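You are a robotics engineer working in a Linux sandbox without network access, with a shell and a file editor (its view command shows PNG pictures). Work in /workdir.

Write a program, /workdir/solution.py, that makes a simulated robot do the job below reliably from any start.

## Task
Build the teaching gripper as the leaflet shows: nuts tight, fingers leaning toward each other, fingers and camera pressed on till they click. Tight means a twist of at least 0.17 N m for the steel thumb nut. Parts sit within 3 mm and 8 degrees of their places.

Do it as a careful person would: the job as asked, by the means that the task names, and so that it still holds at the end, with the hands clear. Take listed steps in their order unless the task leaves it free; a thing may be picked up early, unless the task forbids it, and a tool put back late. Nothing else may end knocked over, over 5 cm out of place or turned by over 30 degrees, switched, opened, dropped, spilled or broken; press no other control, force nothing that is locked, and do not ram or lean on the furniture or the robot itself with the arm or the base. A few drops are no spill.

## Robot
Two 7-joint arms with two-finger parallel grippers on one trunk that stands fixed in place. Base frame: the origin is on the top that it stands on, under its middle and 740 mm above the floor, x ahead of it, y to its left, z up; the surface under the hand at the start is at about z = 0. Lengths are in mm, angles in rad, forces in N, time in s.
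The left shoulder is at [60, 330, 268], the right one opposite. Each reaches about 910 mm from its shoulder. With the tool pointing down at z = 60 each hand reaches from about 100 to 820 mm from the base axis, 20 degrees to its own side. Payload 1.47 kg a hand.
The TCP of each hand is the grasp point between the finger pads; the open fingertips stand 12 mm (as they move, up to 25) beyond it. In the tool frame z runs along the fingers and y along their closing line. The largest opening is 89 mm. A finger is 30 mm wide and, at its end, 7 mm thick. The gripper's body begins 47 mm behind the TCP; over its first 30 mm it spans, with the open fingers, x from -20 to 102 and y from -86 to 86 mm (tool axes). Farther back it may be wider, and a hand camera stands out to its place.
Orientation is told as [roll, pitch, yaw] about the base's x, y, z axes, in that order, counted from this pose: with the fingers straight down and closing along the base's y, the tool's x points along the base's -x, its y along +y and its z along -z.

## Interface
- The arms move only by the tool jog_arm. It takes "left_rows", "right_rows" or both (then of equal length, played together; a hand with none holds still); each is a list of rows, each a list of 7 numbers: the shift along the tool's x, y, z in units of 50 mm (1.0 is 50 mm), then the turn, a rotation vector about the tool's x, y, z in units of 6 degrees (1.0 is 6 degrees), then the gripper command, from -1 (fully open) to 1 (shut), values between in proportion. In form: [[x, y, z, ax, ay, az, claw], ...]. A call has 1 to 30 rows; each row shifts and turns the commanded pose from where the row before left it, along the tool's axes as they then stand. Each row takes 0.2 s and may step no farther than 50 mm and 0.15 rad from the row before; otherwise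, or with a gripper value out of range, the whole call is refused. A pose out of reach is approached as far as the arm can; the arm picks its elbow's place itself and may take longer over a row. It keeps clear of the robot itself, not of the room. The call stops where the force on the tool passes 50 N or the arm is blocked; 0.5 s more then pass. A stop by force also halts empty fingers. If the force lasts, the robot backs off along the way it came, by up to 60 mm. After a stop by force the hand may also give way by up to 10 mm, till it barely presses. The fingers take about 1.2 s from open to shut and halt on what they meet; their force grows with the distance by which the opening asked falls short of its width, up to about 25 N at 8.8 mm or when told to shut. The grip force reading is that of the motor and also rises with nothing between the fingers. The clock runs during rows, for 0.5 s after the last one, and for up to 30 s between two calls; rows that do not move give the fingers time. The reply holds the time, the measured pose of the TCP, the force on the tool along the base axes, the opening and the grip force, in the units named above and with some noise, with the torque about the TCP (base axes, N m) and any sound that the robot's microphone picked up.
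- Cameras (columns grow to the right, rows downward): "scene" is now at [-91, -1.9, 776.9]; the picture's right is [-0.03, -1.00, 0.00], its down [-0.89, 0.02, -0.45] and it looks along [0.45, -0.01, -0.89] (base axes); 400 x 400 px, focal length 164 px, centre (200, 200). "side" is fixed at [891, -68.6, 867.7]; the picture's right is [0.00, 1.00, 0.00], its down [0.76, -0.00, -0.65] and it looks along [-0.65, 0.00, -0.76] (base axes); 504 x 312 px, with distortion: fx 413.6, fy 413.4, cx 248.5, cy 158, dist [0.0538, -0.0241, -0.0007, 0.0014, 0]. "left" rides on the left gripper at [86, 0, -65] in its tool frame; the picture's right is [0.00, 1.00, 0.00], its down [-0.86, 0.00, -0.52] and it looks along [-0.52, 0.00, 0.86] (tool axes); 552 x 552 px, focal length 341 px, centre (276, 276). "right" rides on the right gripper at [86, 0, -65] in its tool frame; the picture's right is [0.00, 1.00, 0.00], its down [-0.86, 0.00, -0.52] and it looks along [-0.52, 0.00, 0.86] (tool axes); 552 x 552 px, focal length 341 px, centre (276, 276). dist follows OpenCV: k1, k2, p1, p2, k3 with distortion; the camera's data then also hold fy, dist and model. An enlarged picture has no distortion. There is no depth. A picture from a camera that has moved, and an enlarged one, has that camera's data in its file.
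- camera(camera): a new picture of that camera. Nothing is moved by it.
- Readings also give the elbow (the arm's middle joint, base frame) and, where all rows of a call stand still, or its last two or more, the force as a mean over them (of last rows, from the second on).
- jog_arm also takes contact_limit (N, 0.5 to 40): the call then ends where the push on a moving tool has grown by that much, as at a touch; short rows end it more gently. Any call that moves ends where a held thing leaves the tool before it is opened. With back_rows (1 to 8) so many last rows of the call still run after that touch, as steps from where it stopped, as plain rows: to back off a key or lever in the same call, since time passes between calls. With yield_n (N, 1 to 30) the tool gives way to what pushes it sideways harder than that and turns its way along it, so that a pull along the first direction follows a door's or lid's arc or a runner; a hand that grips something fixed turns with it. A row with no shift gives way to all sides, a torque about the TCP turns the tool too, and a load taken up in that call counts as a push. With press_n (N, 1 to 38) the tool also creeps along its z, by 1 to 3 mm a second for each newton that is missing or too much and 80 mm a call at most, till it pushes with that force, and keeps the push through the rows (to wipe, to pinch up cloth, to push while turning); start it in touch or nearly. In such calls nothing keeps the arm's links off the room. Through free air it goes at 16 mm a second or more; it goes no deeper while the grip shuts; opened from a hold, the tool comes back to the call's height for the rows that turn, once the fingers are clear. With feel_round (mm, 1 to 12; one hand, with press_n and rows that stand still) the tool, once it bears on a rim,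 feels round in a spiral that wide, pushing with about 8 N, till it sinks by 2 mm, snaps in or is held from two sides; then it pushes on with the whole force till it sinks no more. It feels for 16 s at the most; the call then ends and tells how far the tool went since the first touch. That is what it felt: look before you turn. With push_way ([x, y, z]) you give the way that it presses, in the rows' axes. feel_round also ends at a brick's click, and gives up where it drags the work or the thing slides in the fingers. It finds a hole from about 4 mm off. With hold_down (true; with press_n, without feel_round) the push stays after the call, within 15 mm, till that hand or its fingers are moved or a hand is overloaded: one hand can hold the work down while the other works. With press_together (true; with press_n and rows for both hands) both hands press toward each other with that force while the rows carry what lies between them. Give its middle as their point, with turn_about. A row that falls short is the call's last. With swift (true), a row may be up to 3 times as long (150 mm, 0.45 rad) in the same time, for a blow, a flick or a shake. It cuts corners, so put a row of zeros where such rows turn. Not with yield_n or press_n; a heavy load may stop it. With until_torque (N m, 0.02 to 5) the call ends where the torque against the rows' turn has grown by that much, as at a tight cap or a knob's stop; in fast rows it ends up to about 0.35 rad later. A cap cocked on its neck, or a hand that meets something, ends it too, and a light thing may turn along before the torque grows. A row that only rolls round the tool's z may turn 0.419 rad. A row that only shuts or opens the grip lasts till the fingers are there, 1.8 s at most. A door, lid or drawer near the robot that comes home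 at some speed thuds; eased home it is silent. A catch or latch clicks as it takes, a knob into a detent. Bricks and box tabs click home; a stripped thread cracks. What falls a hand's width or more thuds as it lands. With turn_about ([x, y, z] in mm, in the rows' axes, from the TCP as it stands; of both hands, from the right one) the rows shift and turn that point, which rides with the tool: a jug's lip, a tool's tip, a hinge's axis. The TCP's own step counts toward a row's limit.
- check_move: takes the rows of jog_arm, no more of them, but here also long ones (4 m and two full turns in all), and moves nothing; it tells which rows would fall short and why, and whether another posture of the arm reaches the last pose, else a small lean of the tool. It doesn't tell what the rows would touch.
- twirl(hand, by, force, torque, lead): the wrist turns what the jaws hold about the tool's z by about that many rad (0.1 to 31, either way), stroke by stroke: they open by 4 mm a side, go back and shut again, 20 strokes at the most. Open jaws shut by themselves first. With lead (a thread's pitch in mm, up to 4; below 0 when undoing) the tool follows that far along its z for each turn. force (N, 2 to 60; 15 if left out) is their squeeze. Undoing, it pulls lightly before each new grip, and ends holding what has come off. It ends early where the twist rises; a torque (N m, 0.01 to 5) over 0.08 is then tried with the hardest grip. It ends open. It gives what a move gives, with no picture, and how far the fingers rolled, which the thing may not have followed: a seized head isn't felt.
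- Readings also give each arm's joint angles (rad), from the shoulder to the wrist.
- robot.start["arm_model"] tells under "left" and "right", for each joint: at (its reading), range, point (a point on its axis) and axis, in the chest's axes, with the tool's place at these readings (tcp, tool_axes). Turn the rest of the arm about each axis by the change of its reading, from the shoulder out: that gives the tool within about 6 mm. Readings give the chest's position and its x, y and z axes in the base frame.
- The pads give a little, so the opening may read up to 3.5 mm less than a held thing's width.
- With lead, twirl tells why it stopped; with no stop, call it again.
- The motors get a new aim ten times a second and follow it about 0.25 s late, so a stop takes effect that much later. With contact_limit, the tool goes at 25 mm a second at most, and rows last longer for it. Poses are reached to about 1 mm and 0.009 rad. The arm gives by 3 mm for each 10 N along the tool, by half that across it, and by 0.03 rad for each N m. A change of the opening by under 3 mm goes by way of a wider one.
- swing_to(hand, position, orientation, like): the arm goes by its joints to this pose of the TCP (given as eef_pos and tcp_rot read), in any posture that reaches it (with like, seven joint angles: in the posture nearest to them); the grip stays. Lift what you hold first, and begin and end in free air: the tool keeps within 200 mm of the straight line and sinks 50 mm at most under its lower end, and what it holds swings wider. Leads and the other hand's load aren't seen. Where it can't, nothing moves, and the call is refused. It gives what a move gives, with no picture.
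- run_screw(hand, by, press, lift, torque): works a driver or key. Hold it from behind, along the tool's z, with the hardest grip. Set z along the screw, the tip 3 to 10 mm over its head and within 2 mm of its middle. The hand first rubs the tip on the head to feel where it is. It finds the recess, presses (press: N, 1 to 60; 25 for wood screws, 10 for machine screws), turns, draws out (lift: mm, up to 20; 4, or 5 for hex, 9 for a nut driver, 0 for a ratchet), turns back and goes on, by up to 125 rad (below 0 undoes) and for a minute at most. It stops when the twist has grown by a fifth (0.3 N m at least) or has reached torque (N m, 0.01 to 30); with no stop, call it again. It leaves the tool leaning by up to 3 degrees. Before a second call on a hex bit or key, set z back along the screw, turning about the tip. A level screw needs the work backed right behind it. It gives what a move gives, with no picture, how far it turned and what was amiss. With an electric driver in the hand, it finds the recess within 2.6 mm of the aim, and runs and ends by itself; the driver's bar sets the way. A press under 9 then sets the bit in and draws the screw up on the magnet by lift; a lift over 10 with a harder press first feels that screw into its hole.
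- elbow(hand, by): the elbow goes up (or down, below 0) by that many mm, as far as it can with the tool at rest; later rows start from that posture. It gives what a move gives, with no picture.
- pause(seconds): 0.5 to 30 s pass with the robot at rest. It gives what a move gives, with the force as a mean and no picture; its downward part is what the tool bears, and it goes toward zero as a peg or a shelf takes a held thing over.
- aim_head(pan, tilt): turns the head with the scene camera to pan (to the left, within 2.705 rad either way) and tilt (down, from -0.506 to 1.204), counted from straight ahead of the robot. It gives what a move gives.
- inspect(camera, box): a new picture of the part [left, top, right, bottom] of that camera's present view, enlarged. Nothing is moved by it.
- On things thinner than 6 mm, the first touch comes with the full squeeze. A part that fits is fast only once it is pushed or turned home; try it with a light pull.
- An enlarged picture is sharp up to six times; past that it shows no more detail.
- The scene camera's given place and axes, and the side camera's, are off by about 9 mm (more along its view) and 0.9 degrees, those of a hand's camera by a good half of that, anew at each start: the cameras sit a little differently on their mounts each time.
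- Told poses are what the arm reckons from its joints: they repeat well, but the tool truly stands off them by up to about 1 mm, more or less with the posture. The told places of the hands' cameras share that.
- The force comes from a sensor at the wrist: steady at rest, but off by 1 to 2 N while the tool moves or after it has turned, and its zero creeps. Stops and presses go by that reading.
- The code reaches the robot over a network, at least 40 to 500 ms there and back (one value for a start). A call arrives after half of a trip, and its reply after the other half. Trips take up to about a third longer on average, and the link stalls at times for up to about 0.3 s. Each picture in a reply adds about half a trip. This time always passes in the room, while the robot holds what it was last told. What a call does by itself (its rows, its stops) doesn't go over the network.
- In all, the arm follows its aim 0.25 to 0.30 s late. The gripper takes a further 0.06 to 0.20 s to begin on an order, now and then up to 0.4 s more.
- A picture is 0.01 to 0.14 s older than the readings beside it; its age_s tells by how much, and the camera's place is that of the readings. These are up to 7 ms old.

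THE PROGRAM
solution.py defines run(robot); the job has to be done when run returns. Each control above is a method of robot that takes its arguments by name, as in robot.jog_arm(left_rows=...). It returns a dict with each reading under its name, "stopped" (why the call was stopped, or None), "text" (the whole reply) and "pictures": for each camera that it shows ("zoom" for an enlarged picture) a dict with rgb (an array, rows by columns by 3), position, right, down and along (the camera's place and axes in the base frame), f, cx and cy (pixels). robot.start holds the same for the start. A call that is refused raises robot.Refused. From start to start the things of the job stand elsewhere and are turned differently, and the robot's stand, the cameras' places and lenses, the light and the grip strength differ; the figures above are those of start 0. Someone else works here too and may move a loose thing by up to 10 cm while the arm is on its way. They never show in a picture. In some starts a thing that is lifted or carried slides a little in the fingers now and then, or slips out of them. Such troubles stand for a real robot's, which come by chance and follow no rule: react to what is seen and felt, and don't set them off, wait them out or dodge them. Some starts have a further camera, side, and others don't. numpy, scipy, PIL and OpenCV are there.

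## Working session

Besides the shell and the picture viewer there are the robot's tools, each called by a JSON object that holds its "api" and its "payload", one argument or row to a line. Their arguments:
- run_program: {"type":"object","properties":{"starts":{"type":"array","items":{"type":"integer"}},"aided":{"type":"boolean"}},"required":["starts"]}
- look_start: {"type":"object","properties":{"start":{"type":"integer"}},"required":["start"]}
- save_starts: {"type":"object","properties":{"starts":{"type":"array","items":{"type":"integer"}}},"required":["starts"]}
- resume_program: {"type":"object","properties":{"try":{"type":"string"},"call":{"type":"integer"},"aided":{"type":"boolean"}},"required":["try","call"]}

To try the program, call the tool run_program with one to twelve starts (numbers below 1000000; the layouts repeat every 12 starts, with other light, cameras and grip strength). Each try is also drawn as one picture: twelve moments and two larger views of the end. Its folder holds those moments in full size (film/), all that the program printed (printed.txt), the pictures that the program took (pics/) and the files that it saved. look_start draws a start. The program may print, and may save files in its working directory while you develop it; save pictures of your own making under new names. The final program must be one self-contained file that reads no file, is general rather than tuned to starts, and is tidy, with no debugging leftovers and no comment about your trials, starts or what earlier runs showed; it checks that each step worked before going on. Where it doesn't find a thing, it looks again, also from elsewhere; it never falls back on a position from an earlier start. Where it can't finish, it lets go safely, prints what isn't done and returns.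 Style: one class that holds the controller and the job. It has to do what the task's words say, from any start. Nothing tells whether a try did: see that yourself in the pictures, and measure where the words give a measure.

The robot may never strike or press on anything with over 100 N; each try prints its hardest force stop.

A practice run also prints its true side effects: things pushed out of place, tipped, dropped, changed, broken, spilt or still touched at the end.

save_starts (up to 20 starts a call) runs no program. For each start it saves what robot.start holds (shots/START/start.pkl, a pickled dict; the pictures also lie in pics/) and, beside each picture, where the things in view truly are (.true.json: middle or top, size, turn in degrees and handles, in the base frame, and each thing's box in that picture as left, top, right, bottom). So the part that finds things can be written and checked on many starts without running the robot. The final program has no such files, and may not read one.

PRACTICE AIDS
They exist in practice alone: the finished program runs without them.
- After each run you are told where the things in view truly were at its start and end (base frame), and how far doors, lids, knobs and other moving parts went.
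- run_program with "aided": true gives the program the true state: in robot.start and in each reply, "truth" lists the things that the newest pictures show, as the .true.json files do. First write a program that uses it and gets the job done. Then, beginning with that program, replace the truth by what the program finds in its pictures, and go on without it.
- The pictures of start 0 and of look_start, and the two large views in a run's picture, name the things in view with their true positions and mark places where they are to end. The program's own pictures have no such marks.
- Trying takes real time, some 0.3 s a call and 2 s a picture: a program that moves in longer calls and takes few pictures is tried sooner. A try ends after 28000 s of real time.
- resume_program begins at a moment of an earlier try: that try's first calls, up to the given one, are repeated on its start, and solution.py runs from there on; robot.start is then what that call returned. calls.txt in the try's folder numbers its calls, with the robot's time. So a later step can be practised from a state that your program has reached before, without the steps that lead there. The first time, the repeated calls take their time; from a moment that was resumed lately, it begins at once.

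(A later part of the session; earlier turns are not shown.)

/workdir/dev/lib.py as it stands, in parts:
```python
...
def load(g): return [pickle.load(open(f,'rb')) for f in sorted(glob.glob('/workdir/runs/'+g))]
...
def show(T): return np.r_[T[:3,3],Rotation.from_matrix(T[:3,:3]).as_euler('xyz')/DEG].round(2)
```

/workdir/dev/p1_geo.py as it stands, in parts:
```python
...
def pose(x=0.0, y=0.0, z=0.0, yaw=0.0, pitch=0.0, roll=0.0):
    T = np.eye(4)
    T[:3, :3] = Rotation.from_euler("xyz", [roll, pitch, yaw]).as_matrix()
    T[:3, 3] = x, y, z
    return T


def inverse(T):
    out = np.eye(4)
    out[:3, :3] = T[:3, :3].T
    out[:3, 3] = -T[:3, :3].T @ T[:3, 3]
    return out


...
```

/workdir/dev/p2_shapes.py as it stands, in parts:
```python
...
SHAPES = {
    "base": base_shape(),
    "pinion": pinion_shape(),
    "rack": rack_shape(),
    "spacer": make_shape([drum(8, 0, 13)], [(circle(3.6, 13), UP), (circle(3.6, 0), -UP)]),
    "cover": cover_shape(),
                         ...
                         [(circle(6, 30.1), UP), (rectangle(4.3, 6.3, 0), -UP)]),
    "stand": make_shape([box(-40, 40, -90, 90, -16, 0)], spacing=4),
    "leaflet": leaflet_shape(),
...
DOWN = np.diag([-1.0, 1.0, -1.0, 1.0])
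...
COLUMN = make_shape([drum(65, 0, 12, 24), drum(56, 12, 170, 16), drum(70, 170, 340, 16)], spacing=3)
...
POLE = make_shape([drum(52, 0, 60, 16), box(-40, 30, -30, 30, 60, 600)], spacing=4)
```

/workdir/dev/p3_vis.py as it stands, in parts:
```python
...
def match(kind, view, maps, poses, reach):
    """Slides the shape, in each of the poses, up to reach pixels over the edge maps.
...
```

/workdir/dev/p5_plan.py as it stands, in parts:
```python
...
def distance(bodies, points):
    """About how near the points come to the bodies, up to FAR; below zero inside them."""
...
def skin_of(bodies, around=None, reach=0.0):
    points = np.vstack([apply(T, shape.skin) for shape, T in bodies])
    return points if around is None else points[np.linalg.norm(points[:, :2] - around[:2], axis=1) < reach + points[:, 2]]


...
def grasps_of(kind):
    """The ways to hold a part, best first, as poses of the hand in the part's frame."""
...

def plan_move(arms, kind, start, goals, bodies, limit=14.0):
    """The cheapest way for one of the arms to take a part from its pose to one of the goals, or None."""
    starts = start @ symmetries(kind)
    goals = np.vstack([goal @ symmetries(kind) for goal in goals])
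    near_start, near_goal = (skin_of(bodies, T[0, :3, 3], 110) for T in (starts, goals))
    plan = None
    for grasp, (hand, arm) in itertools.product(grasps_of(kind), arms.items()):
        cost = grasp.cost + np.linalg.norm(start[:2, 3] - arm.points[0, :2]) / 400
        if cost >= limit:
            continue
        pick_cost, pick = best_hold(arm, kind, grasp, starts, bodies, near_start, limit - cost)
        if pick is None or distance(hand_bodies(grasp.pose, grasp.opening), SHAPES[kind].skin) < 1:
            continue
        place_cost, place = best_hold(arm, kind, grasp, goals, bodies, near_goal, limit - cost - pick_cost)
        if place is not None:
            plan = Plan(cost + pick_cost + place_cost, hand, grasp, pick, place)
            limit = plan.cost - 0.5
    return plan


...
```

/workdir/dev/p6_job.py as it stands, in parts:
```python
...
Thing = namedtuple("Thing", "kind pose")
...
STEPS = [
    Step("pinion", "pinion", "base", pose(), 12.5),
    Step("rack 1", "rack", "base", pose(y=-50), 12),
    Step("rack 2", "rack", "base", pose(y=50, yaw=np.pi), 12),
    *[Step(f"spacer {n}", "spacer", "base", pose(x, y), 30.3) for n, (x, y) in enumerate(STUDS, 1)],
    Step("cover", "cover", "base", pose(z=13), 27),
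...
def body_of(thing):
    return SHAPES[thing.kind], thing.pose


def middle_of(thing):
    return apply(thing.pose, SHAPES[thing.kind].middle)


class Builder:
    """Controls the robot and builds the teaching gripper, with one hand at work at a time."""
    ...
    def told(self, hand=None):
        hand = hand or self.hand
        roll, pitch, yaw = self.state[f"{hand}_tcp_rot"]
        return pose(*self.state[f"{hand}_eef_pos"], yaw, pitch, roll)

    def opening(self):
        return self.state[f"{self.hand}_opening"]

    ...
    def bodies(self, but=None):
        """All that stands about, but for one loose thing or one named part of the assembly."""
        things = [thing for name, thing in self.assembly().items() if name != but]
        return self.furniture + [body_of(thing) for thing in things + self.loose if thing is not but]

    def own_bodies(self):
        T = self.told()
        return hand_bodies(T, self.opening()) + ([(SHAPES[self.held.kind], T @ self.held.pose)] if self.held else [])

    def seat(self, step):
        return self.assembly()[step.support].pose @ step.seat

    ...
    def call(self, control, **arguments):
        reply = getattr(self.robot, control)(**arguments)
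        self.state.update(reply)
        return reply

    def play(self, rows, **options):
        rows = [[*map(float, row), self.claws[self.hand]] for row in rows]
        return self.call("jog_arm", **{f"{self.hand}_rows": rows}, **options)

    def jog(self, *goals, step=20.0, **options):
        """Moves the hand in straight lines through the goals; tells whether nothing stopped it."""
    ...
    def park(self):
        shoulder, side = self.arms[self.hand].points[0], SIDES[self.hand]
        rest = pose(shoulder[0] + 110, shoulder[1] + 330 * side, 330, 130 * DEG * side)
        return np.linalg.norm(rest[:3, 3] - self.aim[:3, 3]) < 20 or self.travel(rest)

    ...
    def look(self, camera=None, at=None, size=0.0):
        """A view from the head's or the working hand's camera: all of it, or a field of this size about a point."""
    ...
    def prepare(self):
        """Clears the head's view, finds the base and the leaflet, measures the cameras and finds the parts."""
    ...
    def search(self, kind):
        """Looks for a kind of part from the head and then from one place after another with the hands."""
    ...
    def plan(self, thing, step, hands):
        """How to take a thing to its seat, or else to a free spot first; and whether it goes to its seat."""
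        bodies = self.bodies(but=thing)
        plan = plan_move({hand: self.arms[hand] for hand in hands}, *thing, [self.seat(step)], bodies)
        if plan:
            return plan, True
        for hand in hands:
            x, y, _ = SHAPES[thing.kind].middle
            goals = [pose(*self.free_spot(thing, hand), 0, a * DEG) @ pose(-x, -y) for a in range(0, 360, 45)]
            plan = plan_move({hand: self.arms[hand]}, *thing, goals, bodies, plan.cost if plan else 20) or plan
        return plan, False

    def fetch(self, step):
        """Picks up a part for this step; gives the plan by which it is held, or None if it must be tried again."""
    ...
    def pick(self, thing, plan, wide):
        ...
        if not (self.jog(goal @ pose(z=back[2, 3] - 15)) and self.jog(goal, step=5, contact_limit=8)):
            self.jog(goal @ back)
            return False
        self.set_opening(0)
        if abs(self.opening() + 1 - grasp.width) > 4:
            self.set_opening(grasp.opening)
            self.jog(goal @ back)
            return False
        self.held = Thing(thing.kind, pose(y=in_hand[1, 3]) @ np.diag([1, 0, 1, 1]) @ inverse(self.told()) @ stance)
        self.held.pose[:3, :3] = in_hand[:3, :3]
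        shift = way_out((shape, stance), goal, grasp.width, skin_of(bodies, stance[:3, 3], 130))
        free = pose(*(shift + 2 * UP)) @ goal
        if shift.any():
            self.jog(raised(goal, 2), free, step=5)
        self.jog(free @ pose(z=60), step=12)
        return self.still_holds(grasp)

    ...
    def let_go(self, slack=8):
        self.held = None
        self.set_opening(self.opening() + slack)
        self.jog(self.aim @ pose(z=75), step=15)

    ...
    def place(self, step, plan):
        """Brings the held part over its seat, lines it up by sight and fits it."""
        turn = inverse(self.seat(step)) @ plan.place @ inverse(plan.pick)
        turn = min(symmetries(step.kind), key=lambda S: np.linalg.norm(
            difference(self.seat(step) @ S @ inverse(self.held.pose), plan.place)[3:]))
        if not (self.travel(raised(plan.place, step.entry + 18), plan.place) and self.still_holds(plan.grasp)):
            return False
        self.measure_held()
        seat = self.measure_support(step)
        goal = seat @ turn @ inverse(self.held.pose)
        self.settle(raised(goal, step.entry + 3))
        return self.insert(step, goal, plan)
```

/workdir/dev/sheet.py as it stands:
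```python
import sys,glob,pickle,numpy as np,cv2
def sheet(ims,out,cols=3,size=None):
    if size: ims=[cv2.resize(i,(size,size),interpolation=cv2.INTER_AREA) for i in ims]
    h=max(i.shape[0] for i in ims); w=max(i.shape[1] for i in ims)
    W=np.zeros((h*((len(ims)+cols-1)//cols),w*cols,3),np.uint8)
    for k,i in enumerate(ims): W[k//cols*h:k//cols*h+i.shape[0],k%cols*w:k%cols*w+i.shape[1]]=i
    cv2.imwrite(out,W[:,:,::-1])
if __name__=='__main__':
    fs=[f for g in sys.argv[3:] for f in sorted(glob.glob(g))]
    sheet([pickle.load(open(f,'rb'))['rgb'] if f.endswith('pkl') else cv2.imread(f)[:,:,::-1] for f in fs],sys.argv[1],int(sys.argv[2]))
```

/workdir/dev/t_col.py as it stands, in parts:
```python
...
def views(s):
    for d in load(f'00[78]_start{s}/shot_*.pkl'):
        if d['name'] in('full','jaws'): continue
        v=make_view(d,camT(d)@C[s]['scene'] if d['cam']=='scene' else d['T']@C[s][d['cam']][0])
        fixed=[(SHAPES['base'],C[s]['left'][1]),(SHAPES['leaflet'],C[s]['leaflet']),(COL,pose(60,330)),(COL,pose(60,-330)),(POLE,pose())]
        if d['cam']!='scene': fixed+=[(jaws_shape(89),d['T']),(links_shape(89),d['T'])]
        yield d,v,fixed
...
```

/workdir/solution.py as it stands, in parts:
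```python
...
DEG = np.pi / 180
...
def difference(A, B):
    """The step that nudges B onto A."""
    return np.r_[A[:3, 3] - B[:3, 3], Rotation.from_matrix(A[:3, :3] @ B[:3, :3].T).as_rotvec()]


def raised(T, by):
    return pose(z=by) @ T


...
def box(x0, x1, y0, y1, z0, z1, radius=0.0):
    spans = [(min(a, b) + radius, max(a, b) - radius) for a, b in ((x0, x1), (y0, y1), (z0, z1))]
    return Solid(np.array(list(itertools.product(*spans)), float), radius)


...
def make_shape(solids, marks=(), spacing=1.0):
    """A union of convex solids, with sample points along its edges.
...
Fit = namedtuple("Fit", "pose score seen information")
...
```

View /workdir/pics/l1.png

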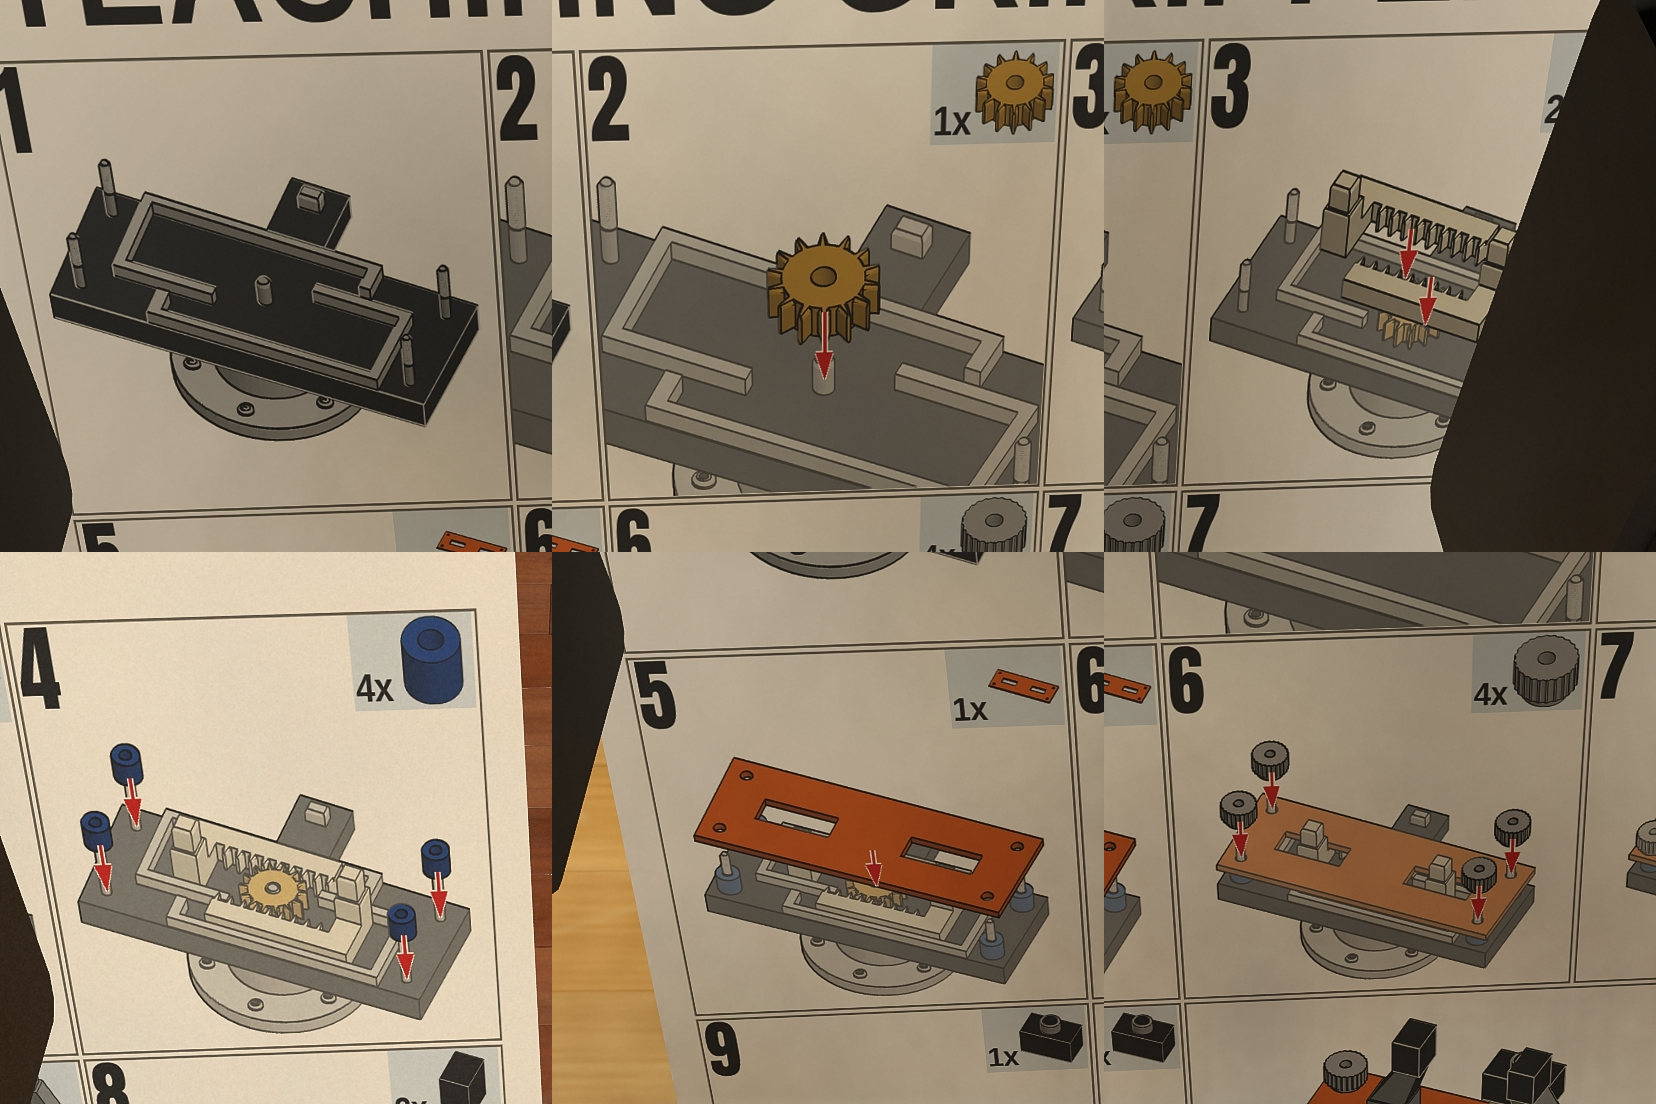

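View /workdir/pics/l2.png

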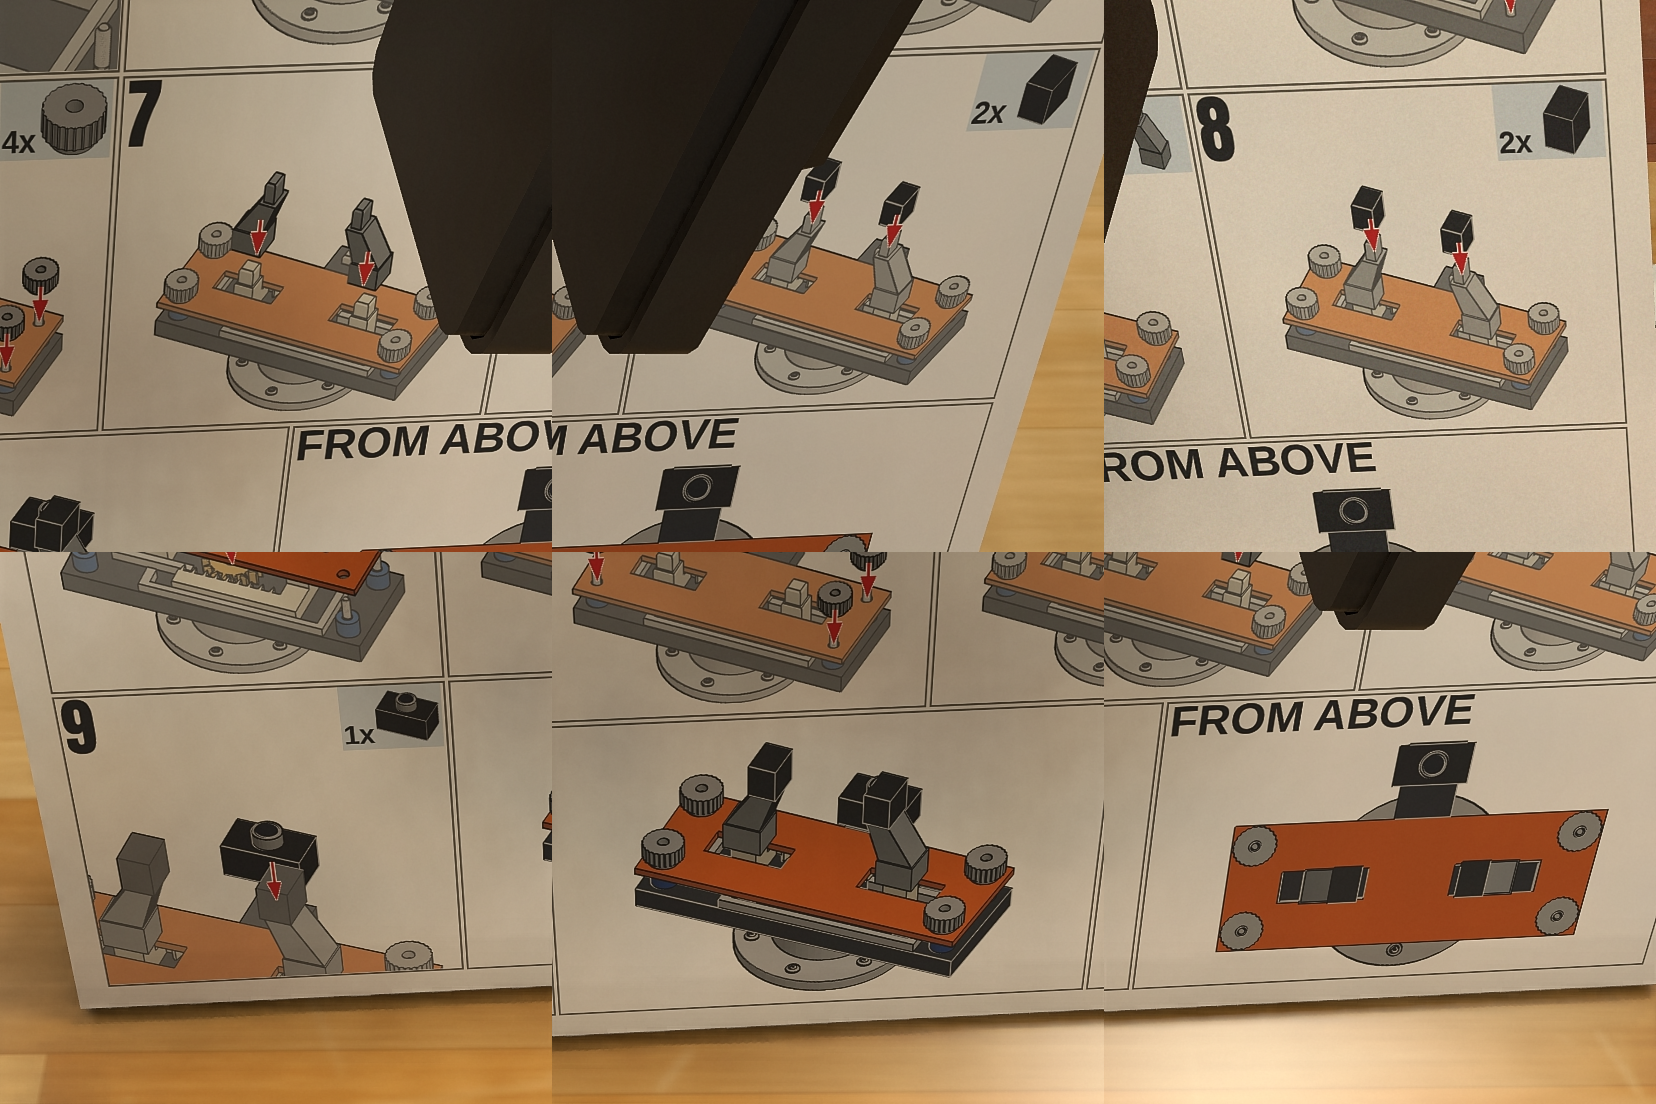

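```bash
cd /workdir/dev; cat > t_plan.py <<'E'
from lib import *
import time
C=pickle.load(open('cal.pkl','rb'))
NAMES={'brass pinion':'pinion','spacer':'spacer','toothed rack':'rack','gripper finger':'finger','slotted cover':'cover','rubber tip':'tip','steel thumb nut':'nut','wrist camera':'camera'}
def true_things(truth):
    out=[]
    for t in truth:
        if t['name'] in NAMES:
            k=NAMES[t['name']]; m=SHAPES[k].middle
            T=pose(*t['centre'][:2],t['foot_top_z'][0],(t['yaw']+90)*DEG)@pose(-m[0],-m[1])
            if not any(o.kind==k and np.linalg.norm(o.pose[:3,3]-T[:3,3])<5 for o in out): out.append(Thing(k,T))
    return out
class R: pass
def builder(s):
    r=R(); r.start=pickle.load(open(f'/workdir/shots/{s}/start.pkl','rb'))
    b=Builder(r)
    b.bases={h:C[s][h][1] for h in SIDES}
    b.furniture.append((SHAPES['leaflet'],C[s]['leaflet']))
    b.loose=true_things(C[s]['truth'])
    return b
if __name__=='__main__':
  for s in map(int,sys.argv[1:]):
    b=builder(s); print('layout',s,len(b.loose))
    for step in STEPS:
        for k in range(3):
            t=time.time()
            things=[t for t in b.loose if t.kind==step.kind]
            if not things: print('none',step.name); break
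            thing=max(things,key=lambda thing: distance([body_of(thing)], skin_of(b.bodies(but=thing))))
            plan,direct=b.plan(thing,step,SIDES)
            b.loose=[o for o in b.loose if o is not thing]
            if plan is None: print('  NO PLAN',step.name,middle_of(thing).round()); break
            if plan.cost>7 or not direct or time.time()-t>5: print('  %-9s'%step.name,middle_of(thing)[:2].round(),direct,plan.hand,'cost %.1f grasp %.1f'%(plan.cost,plan.grasp.cost),plan.grasp.width,plan.grasp.opening,show(plan.pick)[2:].round(),show(plan.place)[3:].round(),'%.1fs'%(time.time()-t))
            if direct: break
            b.loose.append(Thing(thing.kind,plan.place@inverse(plan.grasp.pose)))
        b.built[step.name]=Thing(step.kind,inverse(b.bases[b.hand])@b.seat(step))
E
(timeout 550 python t_plan.py 0 1 2 3 4 5 > a.txt 2>&1 & timeout 550 python t_plan.py 6 7 8 9 10 11 > b.txt 2>&1; wait); cat a.txt b.txt
```

```text
layout 0 16
  spacer 2  [ 120. -188.] True left cost 3.8 grasp 1.0 16 26 [ 28.   0.   0. 108.] [  0.   0. -90.] 6.0s
  spacer 3  [ 207. -229.] True left cost 3.7 grasp 1.0 16 26 [28.  0.  0. 96.] [-0. -0. 90.] 5.9s
  nut 2     [ 194. -372.] True left cost 3.5 grasp 0.1 24.4 34.4 [ 28.   0.   0. 105.] [ -0.  -0. 120.] 9.9s
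  tip 2     [263.  14.] True left cost 4.1 grasp 0.7 17 27 [ 35.   0. -15.  27.] [  0. -15.  -0.] 7.8s
none camera
layout 1 16
  spacer 2  [ 219. -187.] True left cost 4.0 grasp 1.0 16 26 [ 28.   0.   0. 103.] [  0.   0. -91.] 11.3s
  spacer 3  [ 174. -150.] True left cost 3.6 grasp 1.0 16 26 [28.  0.  0. 88.] [-0. -0. 89.] 6.5s
  nut 4     [ 195. -359.] True left cost 3.0 grasp 0.1 24.4 34.4 [ 28.   0.   0. 105.] [ -0.   0. 134.] 5.8s
none camera
layout 2 16
  spacer 2  [ 271. -131.] True left cost 3.7 grasp 1.0 16 26 [28.  0.  0. 66.] [  0.   0. -90.] 8.0s
  spacer 3  [ 215. -146.] True left cost 3.6 grasp 1.0 16 26 [ 28.   0.   0. 107.] [-0. -0. 90.] 5.8s
  spacer 4  [ 235. -181.] True left cost 3.5 grasp 1.0 16 26 [ 28.   0.   0. 106.] [ -0.   0. 135.] 6.5s
  nut 2     [ 252. -395.] True right cost 3.4 grasp 0.5 24.4 34.4 [ 31.   0. -15. 157.] [ -0. -15. 150.] 10.6s
  finger 2  [313. 117.] True left cost 4.2 grasp 1.9 20 30 [ 54.   0.   0. -86.] [-0. -0. 90.] 7.1s
none camera
layout 3 16
  spacer 2  [ 176. -126.] True left cost 3.7 grasp 1.0 16 26 [ 28.   0.   0. 105.] [  0.   0. -90.] 8.9s
  nut 4     [ 258. -384.] True right cost 3.5 grasp 0.5 24.4 34.4 [ 30.   0. -22. 161.] [  0. -22. -61.] 11.2s
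none camera
layout 4 17
  spacer 2  [ 85. -94.] True left cost 3.6 grasp 1.0 16 26 [28.  0.  0. 88.] [  0.   0. -90.] 7.6s
  spacer 3  [ 269. -262.] True left cost 3.9 grasp 1.0 16 26 [28.  0.  0. 98.] [-0. -0. 90.] 9.0s
  spacer 4  [390. -38.] True right cost 8.7 grasp 1.1 16 26 [ 29.   0. -22. 134.] [  0. -22. -45.] 19.0s
layout 5 16
  spacer 2  [ 258. -231.] True left cost 4.0 grasp 1.0 16 26 [ 28.   0.   0. 104.] [  0.  -0. -90.] 10.7s
  spacer 3  [ 237. -149.] True left cost 3.7 grasp 1.0 16 26 [ 28.   0.   0. 108.] [-0.  0. 90.] 9.3s
  nut 2     [ 194. -374.] True left cost 3.6 grasp 0.1 24.4 34.4 [ 28.   0.   0. 102.] [ -0.   0. 120.] 10.7s
  nut 4     [ 294. -381.] True right cost 3.2 grasp 0.1 24.4 34.4 [ 28.   0.   0. 161.] [   0.    0. -120.] 8.8s
none camera
layout 6 16
  spacer 2  [ 224. -178.] True left cost 3.8 grasp 1.0 16 26 [28.  0.  0. 95.] [  0.   0. -90.] 9.6s
  spacer 3  [ 264. -187.] True left cost 3.7 grasp 1.0 16 26 [ 28.   0.   0. 109.] [-0. -0. 90.] 6.2s
none camera
layout 7 16
  spacer 2  [ 334. -241.] True left cost 4.1 grasp 1.0 16 26 [ 28.   0.   0. 109.] [  0.   0. -90.] 10.1s
  spacer 3  [ 283. -149.] True left cost 3.6 grasp 1.0 16 26 [28.  0.  0. 96.] [-0. -0. 90.] 7.0s
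  nut 4     [ 149. -348.] True left cost 4.2 grasp 0.5 24.4 34.4 [ 31.   0. -15. 180.] [ -0. -15. 165.] 9.1s
none camera
layout 8 16
  pinion    [295.  75.] True left cost 4.7 grasp 1.2 39.2 49.2 [  28.    0.  -15. -101.] [  0. -15. 154.] 5.6s
  spacer 2  [ 280. -234.] True left cost 4.1 grasp 1.0 16 26 [28.  0.  0. 97.] [ -0.  -0. -90.] 10.3s
  spacer 3  [ 109. -126.] True left cost 3.4 grasp 1.0 16 26 [28.  0.  0. 78.] [ 0.  0. 90.] 6.2s
  nut 2     [ 327. -435.] True right cost 2.9 grasp 0.1 24.4 34.4 [ 28.   0.   0. 170.] [  -0.   -0. -150.] 5.3s
  nut 3     [ 222. -339.] True left cost 2.8 grasp 0.1 24.4 34.4 [28.  0.  0. 91.] [  0.  -0. 180.] 6.1s
none camera
layout 9 16
  spacer 2  [ 185. -147.] True left cost 3.7 grasp 1.0 16 26 [ 28.   0.   0. 103.] [  0.   0. -90.] 7.5s
  spacer 3  [163. -43.] True left cost 3.4 grasp 1.0 16 26 [28.  0.  0. 94.] [-0. -0. 90.] 7.4s
none camera
layout 10 16
  spacer 2  [ 255. -227.] True left cost 3.9 grasp 1.0 16 26 [28.  0.  0. 98.] [  0.  -0. -90.] 10.2s
  spacer 3  [392. -80.] True left cost 5.4 grasp 1.2 16 26 [ 30.   0.  15. -20.] [-0. 15. 90.] 17.0s
  spacer 4  [ 352. -116.] True left cost 6.1 grasp 1.2 16 26 [28.  0.  0. 94.] [   0.    0. -105.] 13.8s
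  nut 4     [ 160. -353.] True left cost 4.0 grasp 0.5 24.4 34.4 [  31.    0.  -15. -155.] [   0.  -15. -165.] 11.6s
none camera
layout 11 16
  spacer 2  [196. -47.] True left cost 3.6 grasp 1.0 16 26 [ 28.   0.   0. 107.] [  0.  -0. -90.] 11.3s
  nut 2     [ 180. -333.] True left cost 3.3 grasp 0.1 24.4 34.4 [ 28.   0.   0. 169.] [ -0.   0. 120.] 6.1s
  tip 2     [310. 120.] True right cost 4.1 grasp 1.2 23 33 [ 30.   0. -15. -72.] [  0. -15. -90.] 6.2s
none camera
```

```bash
cd /workdir/dev; cat > t.py <<'E'
from lib import *
C=pickle.load(open('cal.pkl','rb'))
for s in (0,4):
  for t in C[s]['truth']:
    if t['name'] not in('spacer','steel thumb nut','rubber tip','toothed rack','gripper finger'): print({k:v for k,v in t.items() if k not in('box',)})
E
python t.py; ls ../runs/004_start0/pics/*.png ../runs/005_start0/*.pkl ../runs/006_start0/*.pkl | tr '\n' ' '
```

```text
{'name': 'brass pinion', 'centre': [236.0, 118.0, 6.0], 'size': [39.0, 40.0, 12.0], 'yaw': -108.0, 'tilt': 0, 'foot_top_z': [0.0, 12.0]}
{'name': 'slotted cover', 'centre': [469.0, -313.0, 19.0], 'size': [212.0, 80.0, 5.0], 'yaw': -93.0, 'tilt': 0, 'foot_top_z': [16.0, 21.0]}
{'name': 'brass pinion', 'centre': [223.0, 102.0, 6.0], 'size': [39.0, 40.0, 12.0], 'yaw': -57.0, 'tilt': 0, 'foot_top_z': [0.0, 12.0]}
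{'name': 'slotted cover', 'centre': [437.0, -306.0, 19.0], 'size': [212.0, 80.0, 5.0], 'yaw': -98.0, 'tilt': 0, 'foot_top_z': [16.0, 21.0]}
{'name': 'wrist camera', 'centre': [378.0, 190.0, 15.0], 'size': [42.0, 24.0, 30.0], 'yaw': 33.0, 'tilt': 0, 'foot_top_z': [0.0, 30.0]}
{'name': 'leaflet', 'centre': [575.0, 130.0, 133.0], 'size': [420.0, 193.0, 265.0], 'yaw': -93.0, 'tilt': 0, 'foot_top_z': [0.0, 265.0]}
{'name': 'cover rest', 'centre': [437.0, -306.0, 8.0], 'size': [172.0, 80.0, 16.0], 'yaw': -98.0, 'tilt': 0, 'foot_top_z': [0.0, 16.0]}
../runs/004_start0/pics/000_left.png ../runs/004_start0/pics/000_right.png ../runs/004_start0/pics/000_scene.png ../runs/004_start0/pics/000_side.png ../runs/004_start0/pics/005_zoom.png ../runs/004_start0/pics/006_zoom.png ../runs/004_start0/pics/008_zoom.png ../runs/004_start0/pics/010_zoom.png ../runs/004_start0/pics/012_zoom.png ../runs/004_start0/pics/015_zoom.png ../runs/004_start0/pics/017_zoom.png ../runs/004_start0/pics/019_zoom.png ../runs/004_start0/pics/021_zoom.png ../runs/004_start0/pics/024_zoom.png ../runs/004_start0/pics/026_zoom.png ../runs/004_start0/pics/028_zoom.png ../runs/004_start0/pics/030_zoom.png ../runs/004_start0/pics/032_zoom.png ../runs/004_start0/pics/035_zoom.png ../runs/004_start0/pics/037_zoom.png ../runs/004_start0/pics/039_zoom.png ../runs/004_start0/pics/041_zoom.png ../runs/004_start0/pics/043_zoom.png ../runs/004_start0/pics/046_zoom.png ../runs/004_start0/pics/048_zoom.png ../runs/004_start0/pics/050_zoom.png ../runs/004_start0/pics/052_zoom.png ../runs/004_start0/pics/054_zoom.png ../runs/004_start0/pics/057_zoom.png ../runs/004_start0/pics/059_zoom.png ../runs/004_start0/pics/062_zoom.png ../runs/004_start0/pics/064_zoom.png ../runs/004_start0/pics/066_zoom.png ../runs/004_start0/pics/068_zoom.png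 ../runs/004_start0/pics/071_zoom.png ../runs/004_start0/pics/073_zoom.png ../runs/004_start0/pics/075_zoom.png ../runs/004_start0/pics/077_zoom.png ../runs/004_start0/pics/080_zoom.png ../runs/004_start0/pics/082_zoom.png ../runs/004_start0/pics/084_zoom.png ../runs/004_start0/pics/087_zoom.png ../runs/004_start0/pics/089_zoom.png ../runs/004_start0/pics/092_zoom.png ../runs/005_start0/shot_000_base.pkl ../runs/005_start0/shot_001_base.pkl ../runs/005_start0/shot_002_base.pkl ../runs/005_start0/shot_003_base.pkl ../runs/005_start0/shot_004_base.pkl ../runs/005_start0/shot_005_base.pkl ../runs/005_start0/shot_006_base.pkl ../runs/005_start0/shot_007_base.pkl ../runs/005_start0/shot_008_base.pkl ../runs/005_start0/shot_009_base.pkl ../runs/005_start0/shot_010_finger.pkl ../runs/005_start0/shot_011_finger.pkl ../runs/005_start0/shot_012_finger.pkl ../runs/005_start0/shot_013_finger.pkl ../runs/005_start0/shot_014_finger.pkl ../runs/005_start0/shot_015_camera.pkl ../runs/005_start0/shot_016_camera.pkl ../runs/005_start0/shot_017_camera.pkl ../runs/005_start0/shot_018_camera.pkl ../runs/005_start0/shot_019_camera.pkl ../runs/005_start0/shot_020_rack.pkl ../runs/005_start0/shot_021_rack.pkl ../runs/005_start0/shot_022_rack.pkl ../runs/005_start0/shot_023_rack.pkl ../runs/005_start0/shot_024_rack.pkl ../runs/005_start0/shot_025_pinion.pkl ../runs/005_start0/shot_026_pinion.pkl ../runs/005_start0/shot_027_pinion.pkl ../runs/005_start0/shot_028_tip.pkl ../runs/005_start0/shot_029_tip.pkl ../runs/005_start0/shot_030_tip.pkl ../runs/005_start0/shot_031_hand.pkl ../runs/005_start0/shot_032_hand.pkl ../runs/005_start0/shot_033_hand.pkl ../runs/005_start0/shot_034_hand.pkl ../runs/005_start0/shot_035_hand.pkl ../runs/005_start0/shot_036_hand.pkl ../runs/005_start0/shot_037_base.pkl ../runs/005_start0/shot_038_base.pkl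 ../runs/005_start0/shot_039_base.pkl ../runs/005_start0/shot_040_base.pkl ../runs/005_start0/shot_041_base.pkl ../runs/005_start0/shot_042_base.pkl ../runs/005_start0/shot_043_nut.pkl ../runs/005_start0/shot_044_nut.pkl ../runs/005_start0/shot_045_nut.pkl ../runs/005_start0/shot_046_spacer.pkl ../runs/005_start0/shot_047_spacer.pkl ../runs/005_start0/shot_048_spacer.pkl ../runs/006_start0/shot_000_base.pkl ../runs/006_start0/shot_001_base.pkl ../runs/006_start0/shot_002_base.pkl ../runs/006_start0/shot_003_base.pkl ../runs/006_start0/shot_004_base.pkl ../runs/006_start0/shot_005_base.pkl ../runs/006_start0/shot_006_nut.pkl ../runs/006_start0/shot_007_nut.pkl ../runs/006_start0/shot_008_nut.pkl ../runs/006_start0/shot_009_spacer.pkl ../runs/006_start0/shot_010_spacer.pkl ../runs/006_start0/shot_011_spacer.pkl ../runs/006_start0/shot_012_cover.pkl ../runs/006_start0/shot_013_cover.pkl ../runs/006_start0/shot_014_cover.pkl ../runs/006_start0/shot_015_cover.pkl ../runs/006_start0/shot_016_cover.pkl ../runs/006_start0/shot_017_leafF.pkl ../runs/006_start0/shot_018_leaf.pkl ../runs/006_start0/shot_019_leaf.pkl ../runs/006_start0/shot_020_leaf.pkl ../runs/006_start0/shot_021_hand.pkl ../runs/006_start0/shot_022_hand.pkl ../runs/006_start0/shot_023_hand.pkl ../runs/006_start0/shot_024_hand.pkl ../runs/006_start0/shot_025_hand.pkl ../runs/006_start0/shot_026_hand.pkl ../runs/006_start0/shot_027_hand.pkl 
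```

```bash
cd /workdir/dev; python - <<'E'
from lib import *
sheet([d['rgb'] for d in load('006_start0/shot_*_cover.pkl')][1:],'/workdir/pics/a.png',4,400)
E
```

```text
(no output)
```

View /workdir/pics/a.png

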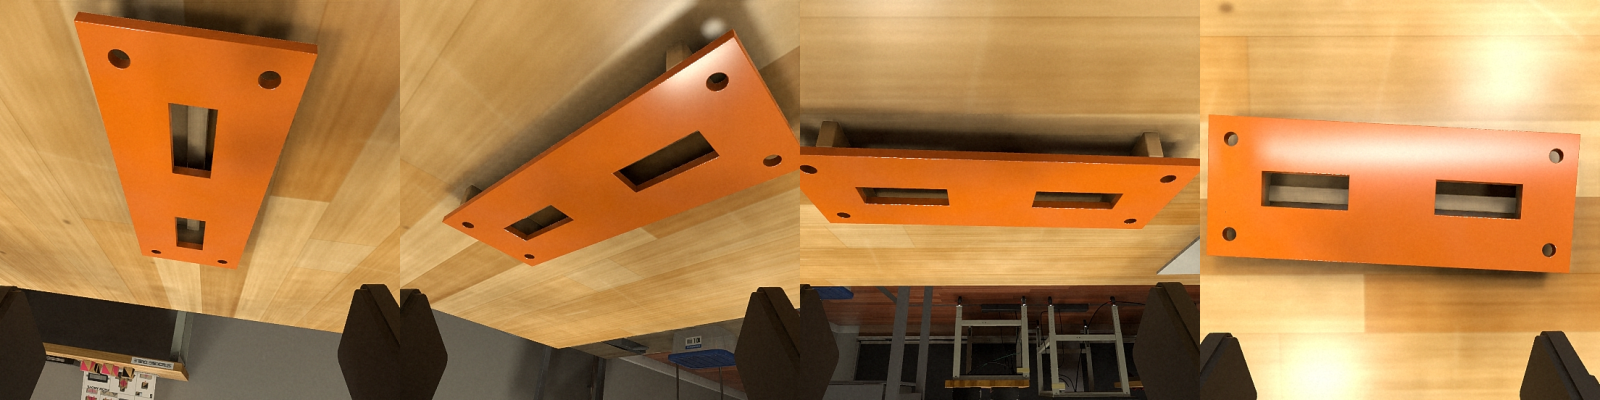

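```bash
cd /workdir/dev; python - <<'E'
import re
s=open('p2_shapes.py').read()
s=s.replace('''make_shape([box(-40, 40, -90, 90, -16, 0)], spacing=4),''','''make_shape([box(-40, 40, y - 6, y + 6, -16, 0) for y in (80, -80)] + [box(-6, 6, -74, 74, -16, -8)],
                        spacing=2),''')
open('p2_shapes.py','w').write(s)
s=open('p5_plan.py').read()
s=s.replace('''def plan_move(arms, kind, start, goals, bodies, limit=14.0):''','''def plan_move(arms, kind, start, goals, grasps, bodies, limit=14.0):''')
s=s.replace('itertools.product(grasps_of(kind), arms.items())','itertools.product(grasps, arms.items())')
open('p5_plan.py','w').write(s)
s=open('p6_job.py').read()
s=s.replace('''        bodies = self.bodies(but=thing)
        plan = plan_move({hand: self.arms[hand] for hand in hands}, *thing, [self.seat(step)], bodies)
''','''        bodies, grasps = self.bodies(but=thing), grasps_of(thing.kind)
        fitting = [grasp for grasp in grasps if thing.kind != "nut" or np.abs(grasp.pose[:2, 2:]).max() < 0.01]
        plan = plan_move({hand: self.arms[hand] for hand in hands}, *thing, [self.seat(step)], fitting, bodies)
''')
s=s.replace('*thing, goals, bodies, plan.cost','*thing, goals, grasps, bodies, plan.cost')
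s=s.replace('''        self.held = Thing(thing.kind, pose(y=in_hand[1, 3]) @ np.diag([1, 0, 1, 1]) @ inverse(self.told()) @ stance)
        self.held.pose[:3, :3] = in_hand[:3, :3]
''','''        x, _, z = (inverse(self.told()) @ stance - in_hand)[:3, 3]
        self.held = Thing(thing.kind, pose(x, 0, z) @ in_hand)
''')
s=s.replace('''        turn = inverse(self.seat(step)) @ plan.place @ inverse(plan.pick)
''','')
s=s.rstrip()+'''

    def insert(self, step, goal, plan):
        self.jog(raised(goal, -3), step=2, contact_limit=4)
        if self.told()[2, 3] - goal[2, 3] > step.entry - 3 and step.kind != "nut":
            self.play(np.zeros((5, 6)), press_n=10, feel_round=3, push_way=(-UP @ (self.aim @ DOWN)[:3, :3]).tolist())
            self.aim = self.told()
        if step.kind in ("finger", "camera", "tip"):
            self.jog(raised(goal, -12), step=1.5, contact_limit=25)
        seated = self.told() @ self.held.pose
        if step.kind == "nut":
            for _ in range(4):
                reply = self.call("twirl", hand=self.hand, by=31, torque=0.25, lead=1.0)
                self.aim = self.told()
                if "twist" in reply["text"] or reply["stopped"]:
                    break
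        self.let_go()
        view = self.look(at=seated[:3, 3], size=110)
        fit = fit_pose(SHAPES[step.kind], seated, [view], [2, 2, 2, 0.02, 0.02, 0.1], 2, self.bodies() + self.own_bodies())
        self.built[step.name] = Thing(step.kind, inverse(self.bases[self.hand]) @ self.seat(step))
        return True

    def build(self):
        if not self.prepare():
            return
        for step in STEPS:
            for _ in range(4):
                if not any(thing.kind == step.kind for thing in self.loose) and not self.search(step.kind):
                    break
                plan = self.fetch(step)
                if plan and self.place(step, plan):
                    break
        self.park()


def run(robot):
    Builder(robot).build()
'''
open('p6_job.py','w').write(s)
E
cat > wrap.py <<'E'


# ================= dev wrapper =================
import pickle as _pk, time as _tm, traceback as _tb, base64 as _b64, zlib as _zl, re as _re, sys as _sys
np.set_printoptions(precision=2, suppress=True, linewidth=220)
_LOG = []
_N = {"call": 0, "fit": 0, "depth": 0}
def _log(*a):
    with open("log.txt", "a") as f:
        print("  " * _N["depth"] + " ".join(map(str, a)), file=f)
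def _show(T):
    return "[" + " ".join("%.1f" % v for v in np.r_[T[:3, 3], Rotation.from_matrix(T[:3, :3]).as_euler("xyz") / DEG]) + "]"
def _fmt(v):
    if isinstance(v, np.ndarray) and v.shape == (4, 4): return _show(v)
    if isinstance(v, np.ndarray): return str(v) if v.size < 10 else "arr"
    if isinstance(v, View): return "view"
    if isinstance(v, Shape): return _name(v)
    if isinstance(v, Step): return v.name
    if isinstance(v, Fit): return "Fit(%s sc %.2f seen %.2f n %d)" % (_show(v.pose), v.score, v.seen, v.count)
    if isinstance(v, (tuple, list)): return "(" + ", ".join(map(_fmt, v)) + ")" if len(v) < 8 else "list%d" % len(v)
    if isinstance(v, dict): return "{" + ",".join(map(str, v)) + "}"
    if isinstance(v, float): return "%.2f" % v
    return str(v)[:60]
def _name(shape):
    return next((k for k, s in SHAPES.items() if s is shape), "other")
class _Proxy:
    def __init__(self, robot):
        self._r = robot; self.start = robot.start; self.Refused = robot.Refused; self.b = None
    def __getattr__(self, name):
        def f(**kw):
            _N["call"] += 1
            short = {k: (len(v) if k.endswith("rows") else np.round(v, 2).tolist() if isinstance(v, list) else v) for k, v in kw.items() if k not in ("position", "orientation", "hand")}
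            try:
                r = getattr(self._r, name)(**kw)
            except self._r.Refused as e:
                _log("#%d" % _N["call"], name, short, "REFUSED", e); raise
            h = self.b.hand
            line = ""
            if h + "_eef_pos" in r:
                line = "t%.0f %s %s F%s M%s op %.1f gf %.1f" % (r["time"], r[h + "_eef_pos"], (np.array(r[h + "_tcp_rot"]) / DEG).round(1), r.get(h + "_mean force", r[h + "_wrist_force"]), r[h + "_moment"], r[h + "_opening"], r[h + "_grasp_force"])
                extra = [l for l in r["text"].split("\n") if l and not _re.match(r"(time|left_|right_|chest |head pan)", l)]
                line += " " + " | ".join(extra) + ("  STOP:" + str(r["stopped"])[:40] if r["stopped"] else "")
                new = set(r) - _N.setdefault("keys", set(self.start))
                if new: _N["keys"] |= new; line += " NEWKEYS " + str({k: r[k] for k in new})
            _log("#%d" % _N["call"], name, " ".join("%s=%s" % kv for kv in short.items()), line)
            if r.get("truth") and name in ("inspect",) and kw["camera"] != "scene":
                _log("     truth", [(t["name"].split()[-1], t.get("centre"), t.get("yaw"), t.get("tilt")) for t in r["truth"] if "centre" in t and np.linalg.norm(np.array(t["centre"][:2]) - self.b.told()[:2, 3]) < 45])
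            return r
        return f
_QUIET = set("told opening joints assembly bodies own_bodies seat call play jog look looking_at path_is_clear swing nearest viewpoints set_opening use build height force camera fixed_bodies".split())
def _trace(name, fn):
    def g(self, *a, **k):
        if name == "fetch" or name in globals().get("SAVE_AT", ()):
            with open("state_%04d.pkl" % _N["call"], "wb") as f: _pk.dump(_freeze({k: v for k, v in vars(self).items() if k not in ("robot", "state")}), f)
        _log(">" + name, *map(_fmt, a), *["%s=%s" % (x, _fmt(y)) for x, y in k.items()])
        _N["depth"] += 1; t = _tm.process_time()
        try: r = fn(self, *a, **k)
        finally: _N["depth"] -= 1
        t = _tm.process_time() - t
        if not (name in ("travel", "park", "still_holds") and r) and (r is not None or t > 3): _log("<" + name, _fmt(r), "cpu %.0f" % t if t > 3 else "")
        if name in ("survey", "prepare", "search"): _log("LOOSE", [(t.kind, *middle_of(t)[:2].round().astype(int).tolist()) for t in self.loose])
        return r
    return g
def _freeze(v):
    if isinstance(v, Shape): return ("@shape", next(k for k, s in {**SHAPES, "POLE": POLE, "COLUMN": COLUMN}.items() if s is v))
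    if isinstance(v, tuple) and hasattr(v, "_fields"): return ("@nt", type(v).__name__, [_freeze(x) for x in v])
    if isinstance(v, (list, tuple)): return ("@" + type(v).__name__, [_freeze(x) for x in v])
    if isinstance(v, dict): return {k: np.zeros((len(x), 1)) if k == "rgb" else _freeze(x) for k, x in v.items()}
    return v
def _thaw(v):
    if isinstance(v, tuple):
        if v[0] == "@shape": return {**SHAPES, "POLE": POLE, "COLUMN": COLUMN}[v[1]]
        if v[0] == "@nt": return globals()[v[1]](*map(_thaw, v[2]))
        return (list if v[0] == "@list" else tuple)(map(_thaw, v[1]))
    if isinstance(v, dict): return {k: _thaw(x) for k, x in v.items()}
    return v
for _k, _f in list(vars(Builder).items()):
    if callable(_f) and not _k.startswith("_") and _k not in _QUIET: setattr(Builder, _k, _trace(_k, _f))
_fit_pose = fit_pose
def fit_pose(shape, T, views, spread, reach, others=(), expected=None):
    fit = _fit_pose(shape, T, views, spread, reach, others, expected)
    fr = _sys._getframe(1)
    while fr.f_code.co_name.startswith("<"): fr = fr.f_back
    who = fr.f_code.co_name
    if "self" in fr.f_locals and who not in ("review", "find_leaflet"):
        b = fr.f_locals["self"]; _N["fit"] += 1
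        d = difference(fit.pose, T)
        _log("FIT%d" % _N["fit"], who, _name(shape), _fmt(fit), "moved", d[:3], d[3:] / DEG)
        v = views[0]
        with open("fit_%03d_%s_%s.pkl" % (_N["fit"], who, _name(shape)), "wb") as f:
            _pk.dump(dict(kind=_name(shape), T=T, fit=fit.pose, png=cv2.imencode(".png", v.rgb)[1], camera=v.camera, f=v.f, centre=v.centre, spread=spread, reach=reach,
                          hand=b.told(), opening=b.opening(), mount=b.mounts[b.hand], held=tuple(b.held) if b.held else None,
                          others=[(_name(s), P) for s, P in others if _name(s) != "other"]), f)
    return fit
def run(robot):
    p = _Proxy(robot)
    try:
        if RESUME:
            b = Builder.__new__(Builder)
            vars(b).update(_thaw(_pk.loads(_zl.decompress(_b64.b64decode(RESUME[1])))))
            b.robot, b.state = p, dict(robot.start); _N["call"] = RESUME[0]
        else:
            b = Builder(p)
        p.b = b
        MAIN(b) if "MAIN" in globals() else b.build()
        print("built", len(b.built), "t", b.state["time"], "calls", _N["call"], "cpu %.0f" % _tm.process_time())
    except Exception:
        _log(_tb.format_exc()); print(_tb.format_exc()[-600:])
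E
cat > mk.py <<'E'
"""mk.py [final] | [extra.py] [state.pkl]"""
import sys,glob,base64,zlib,re
src=''.join(open(f).read() for f in sorted(glob.glob('/workdir/dev/p[0-9]_*.py')))
if 'final' not in sys.argv:
    res=None
    for a in sys.argv[1:]:
        if a.endswith('.pkl'): res=(int(re.search(r'state_(\d+)',a)[1]),base64.b64encode(zlib.compress(open(a,'rb').read())).decode())
    src+=open('/workdir/dev/wrap.py').read()+'\nRESUME = %r\n'%(res,)
    for a in sys.argv[1:]:
        if a.endswith('.py'): src+=open(a).read()
compile(src,'solution.py','exec')
open('/workdir/solution.py','w').write(src)
E
python mk.py; cd ..; python -c "import solution"; head -5 runs/008_start0/calls.txt
```

```text
1 3.2 s swing_to
2 6.4 s swing_to
3 7.6 s aim_head
4 7.7 s camera
5 7.9 s inspect
```

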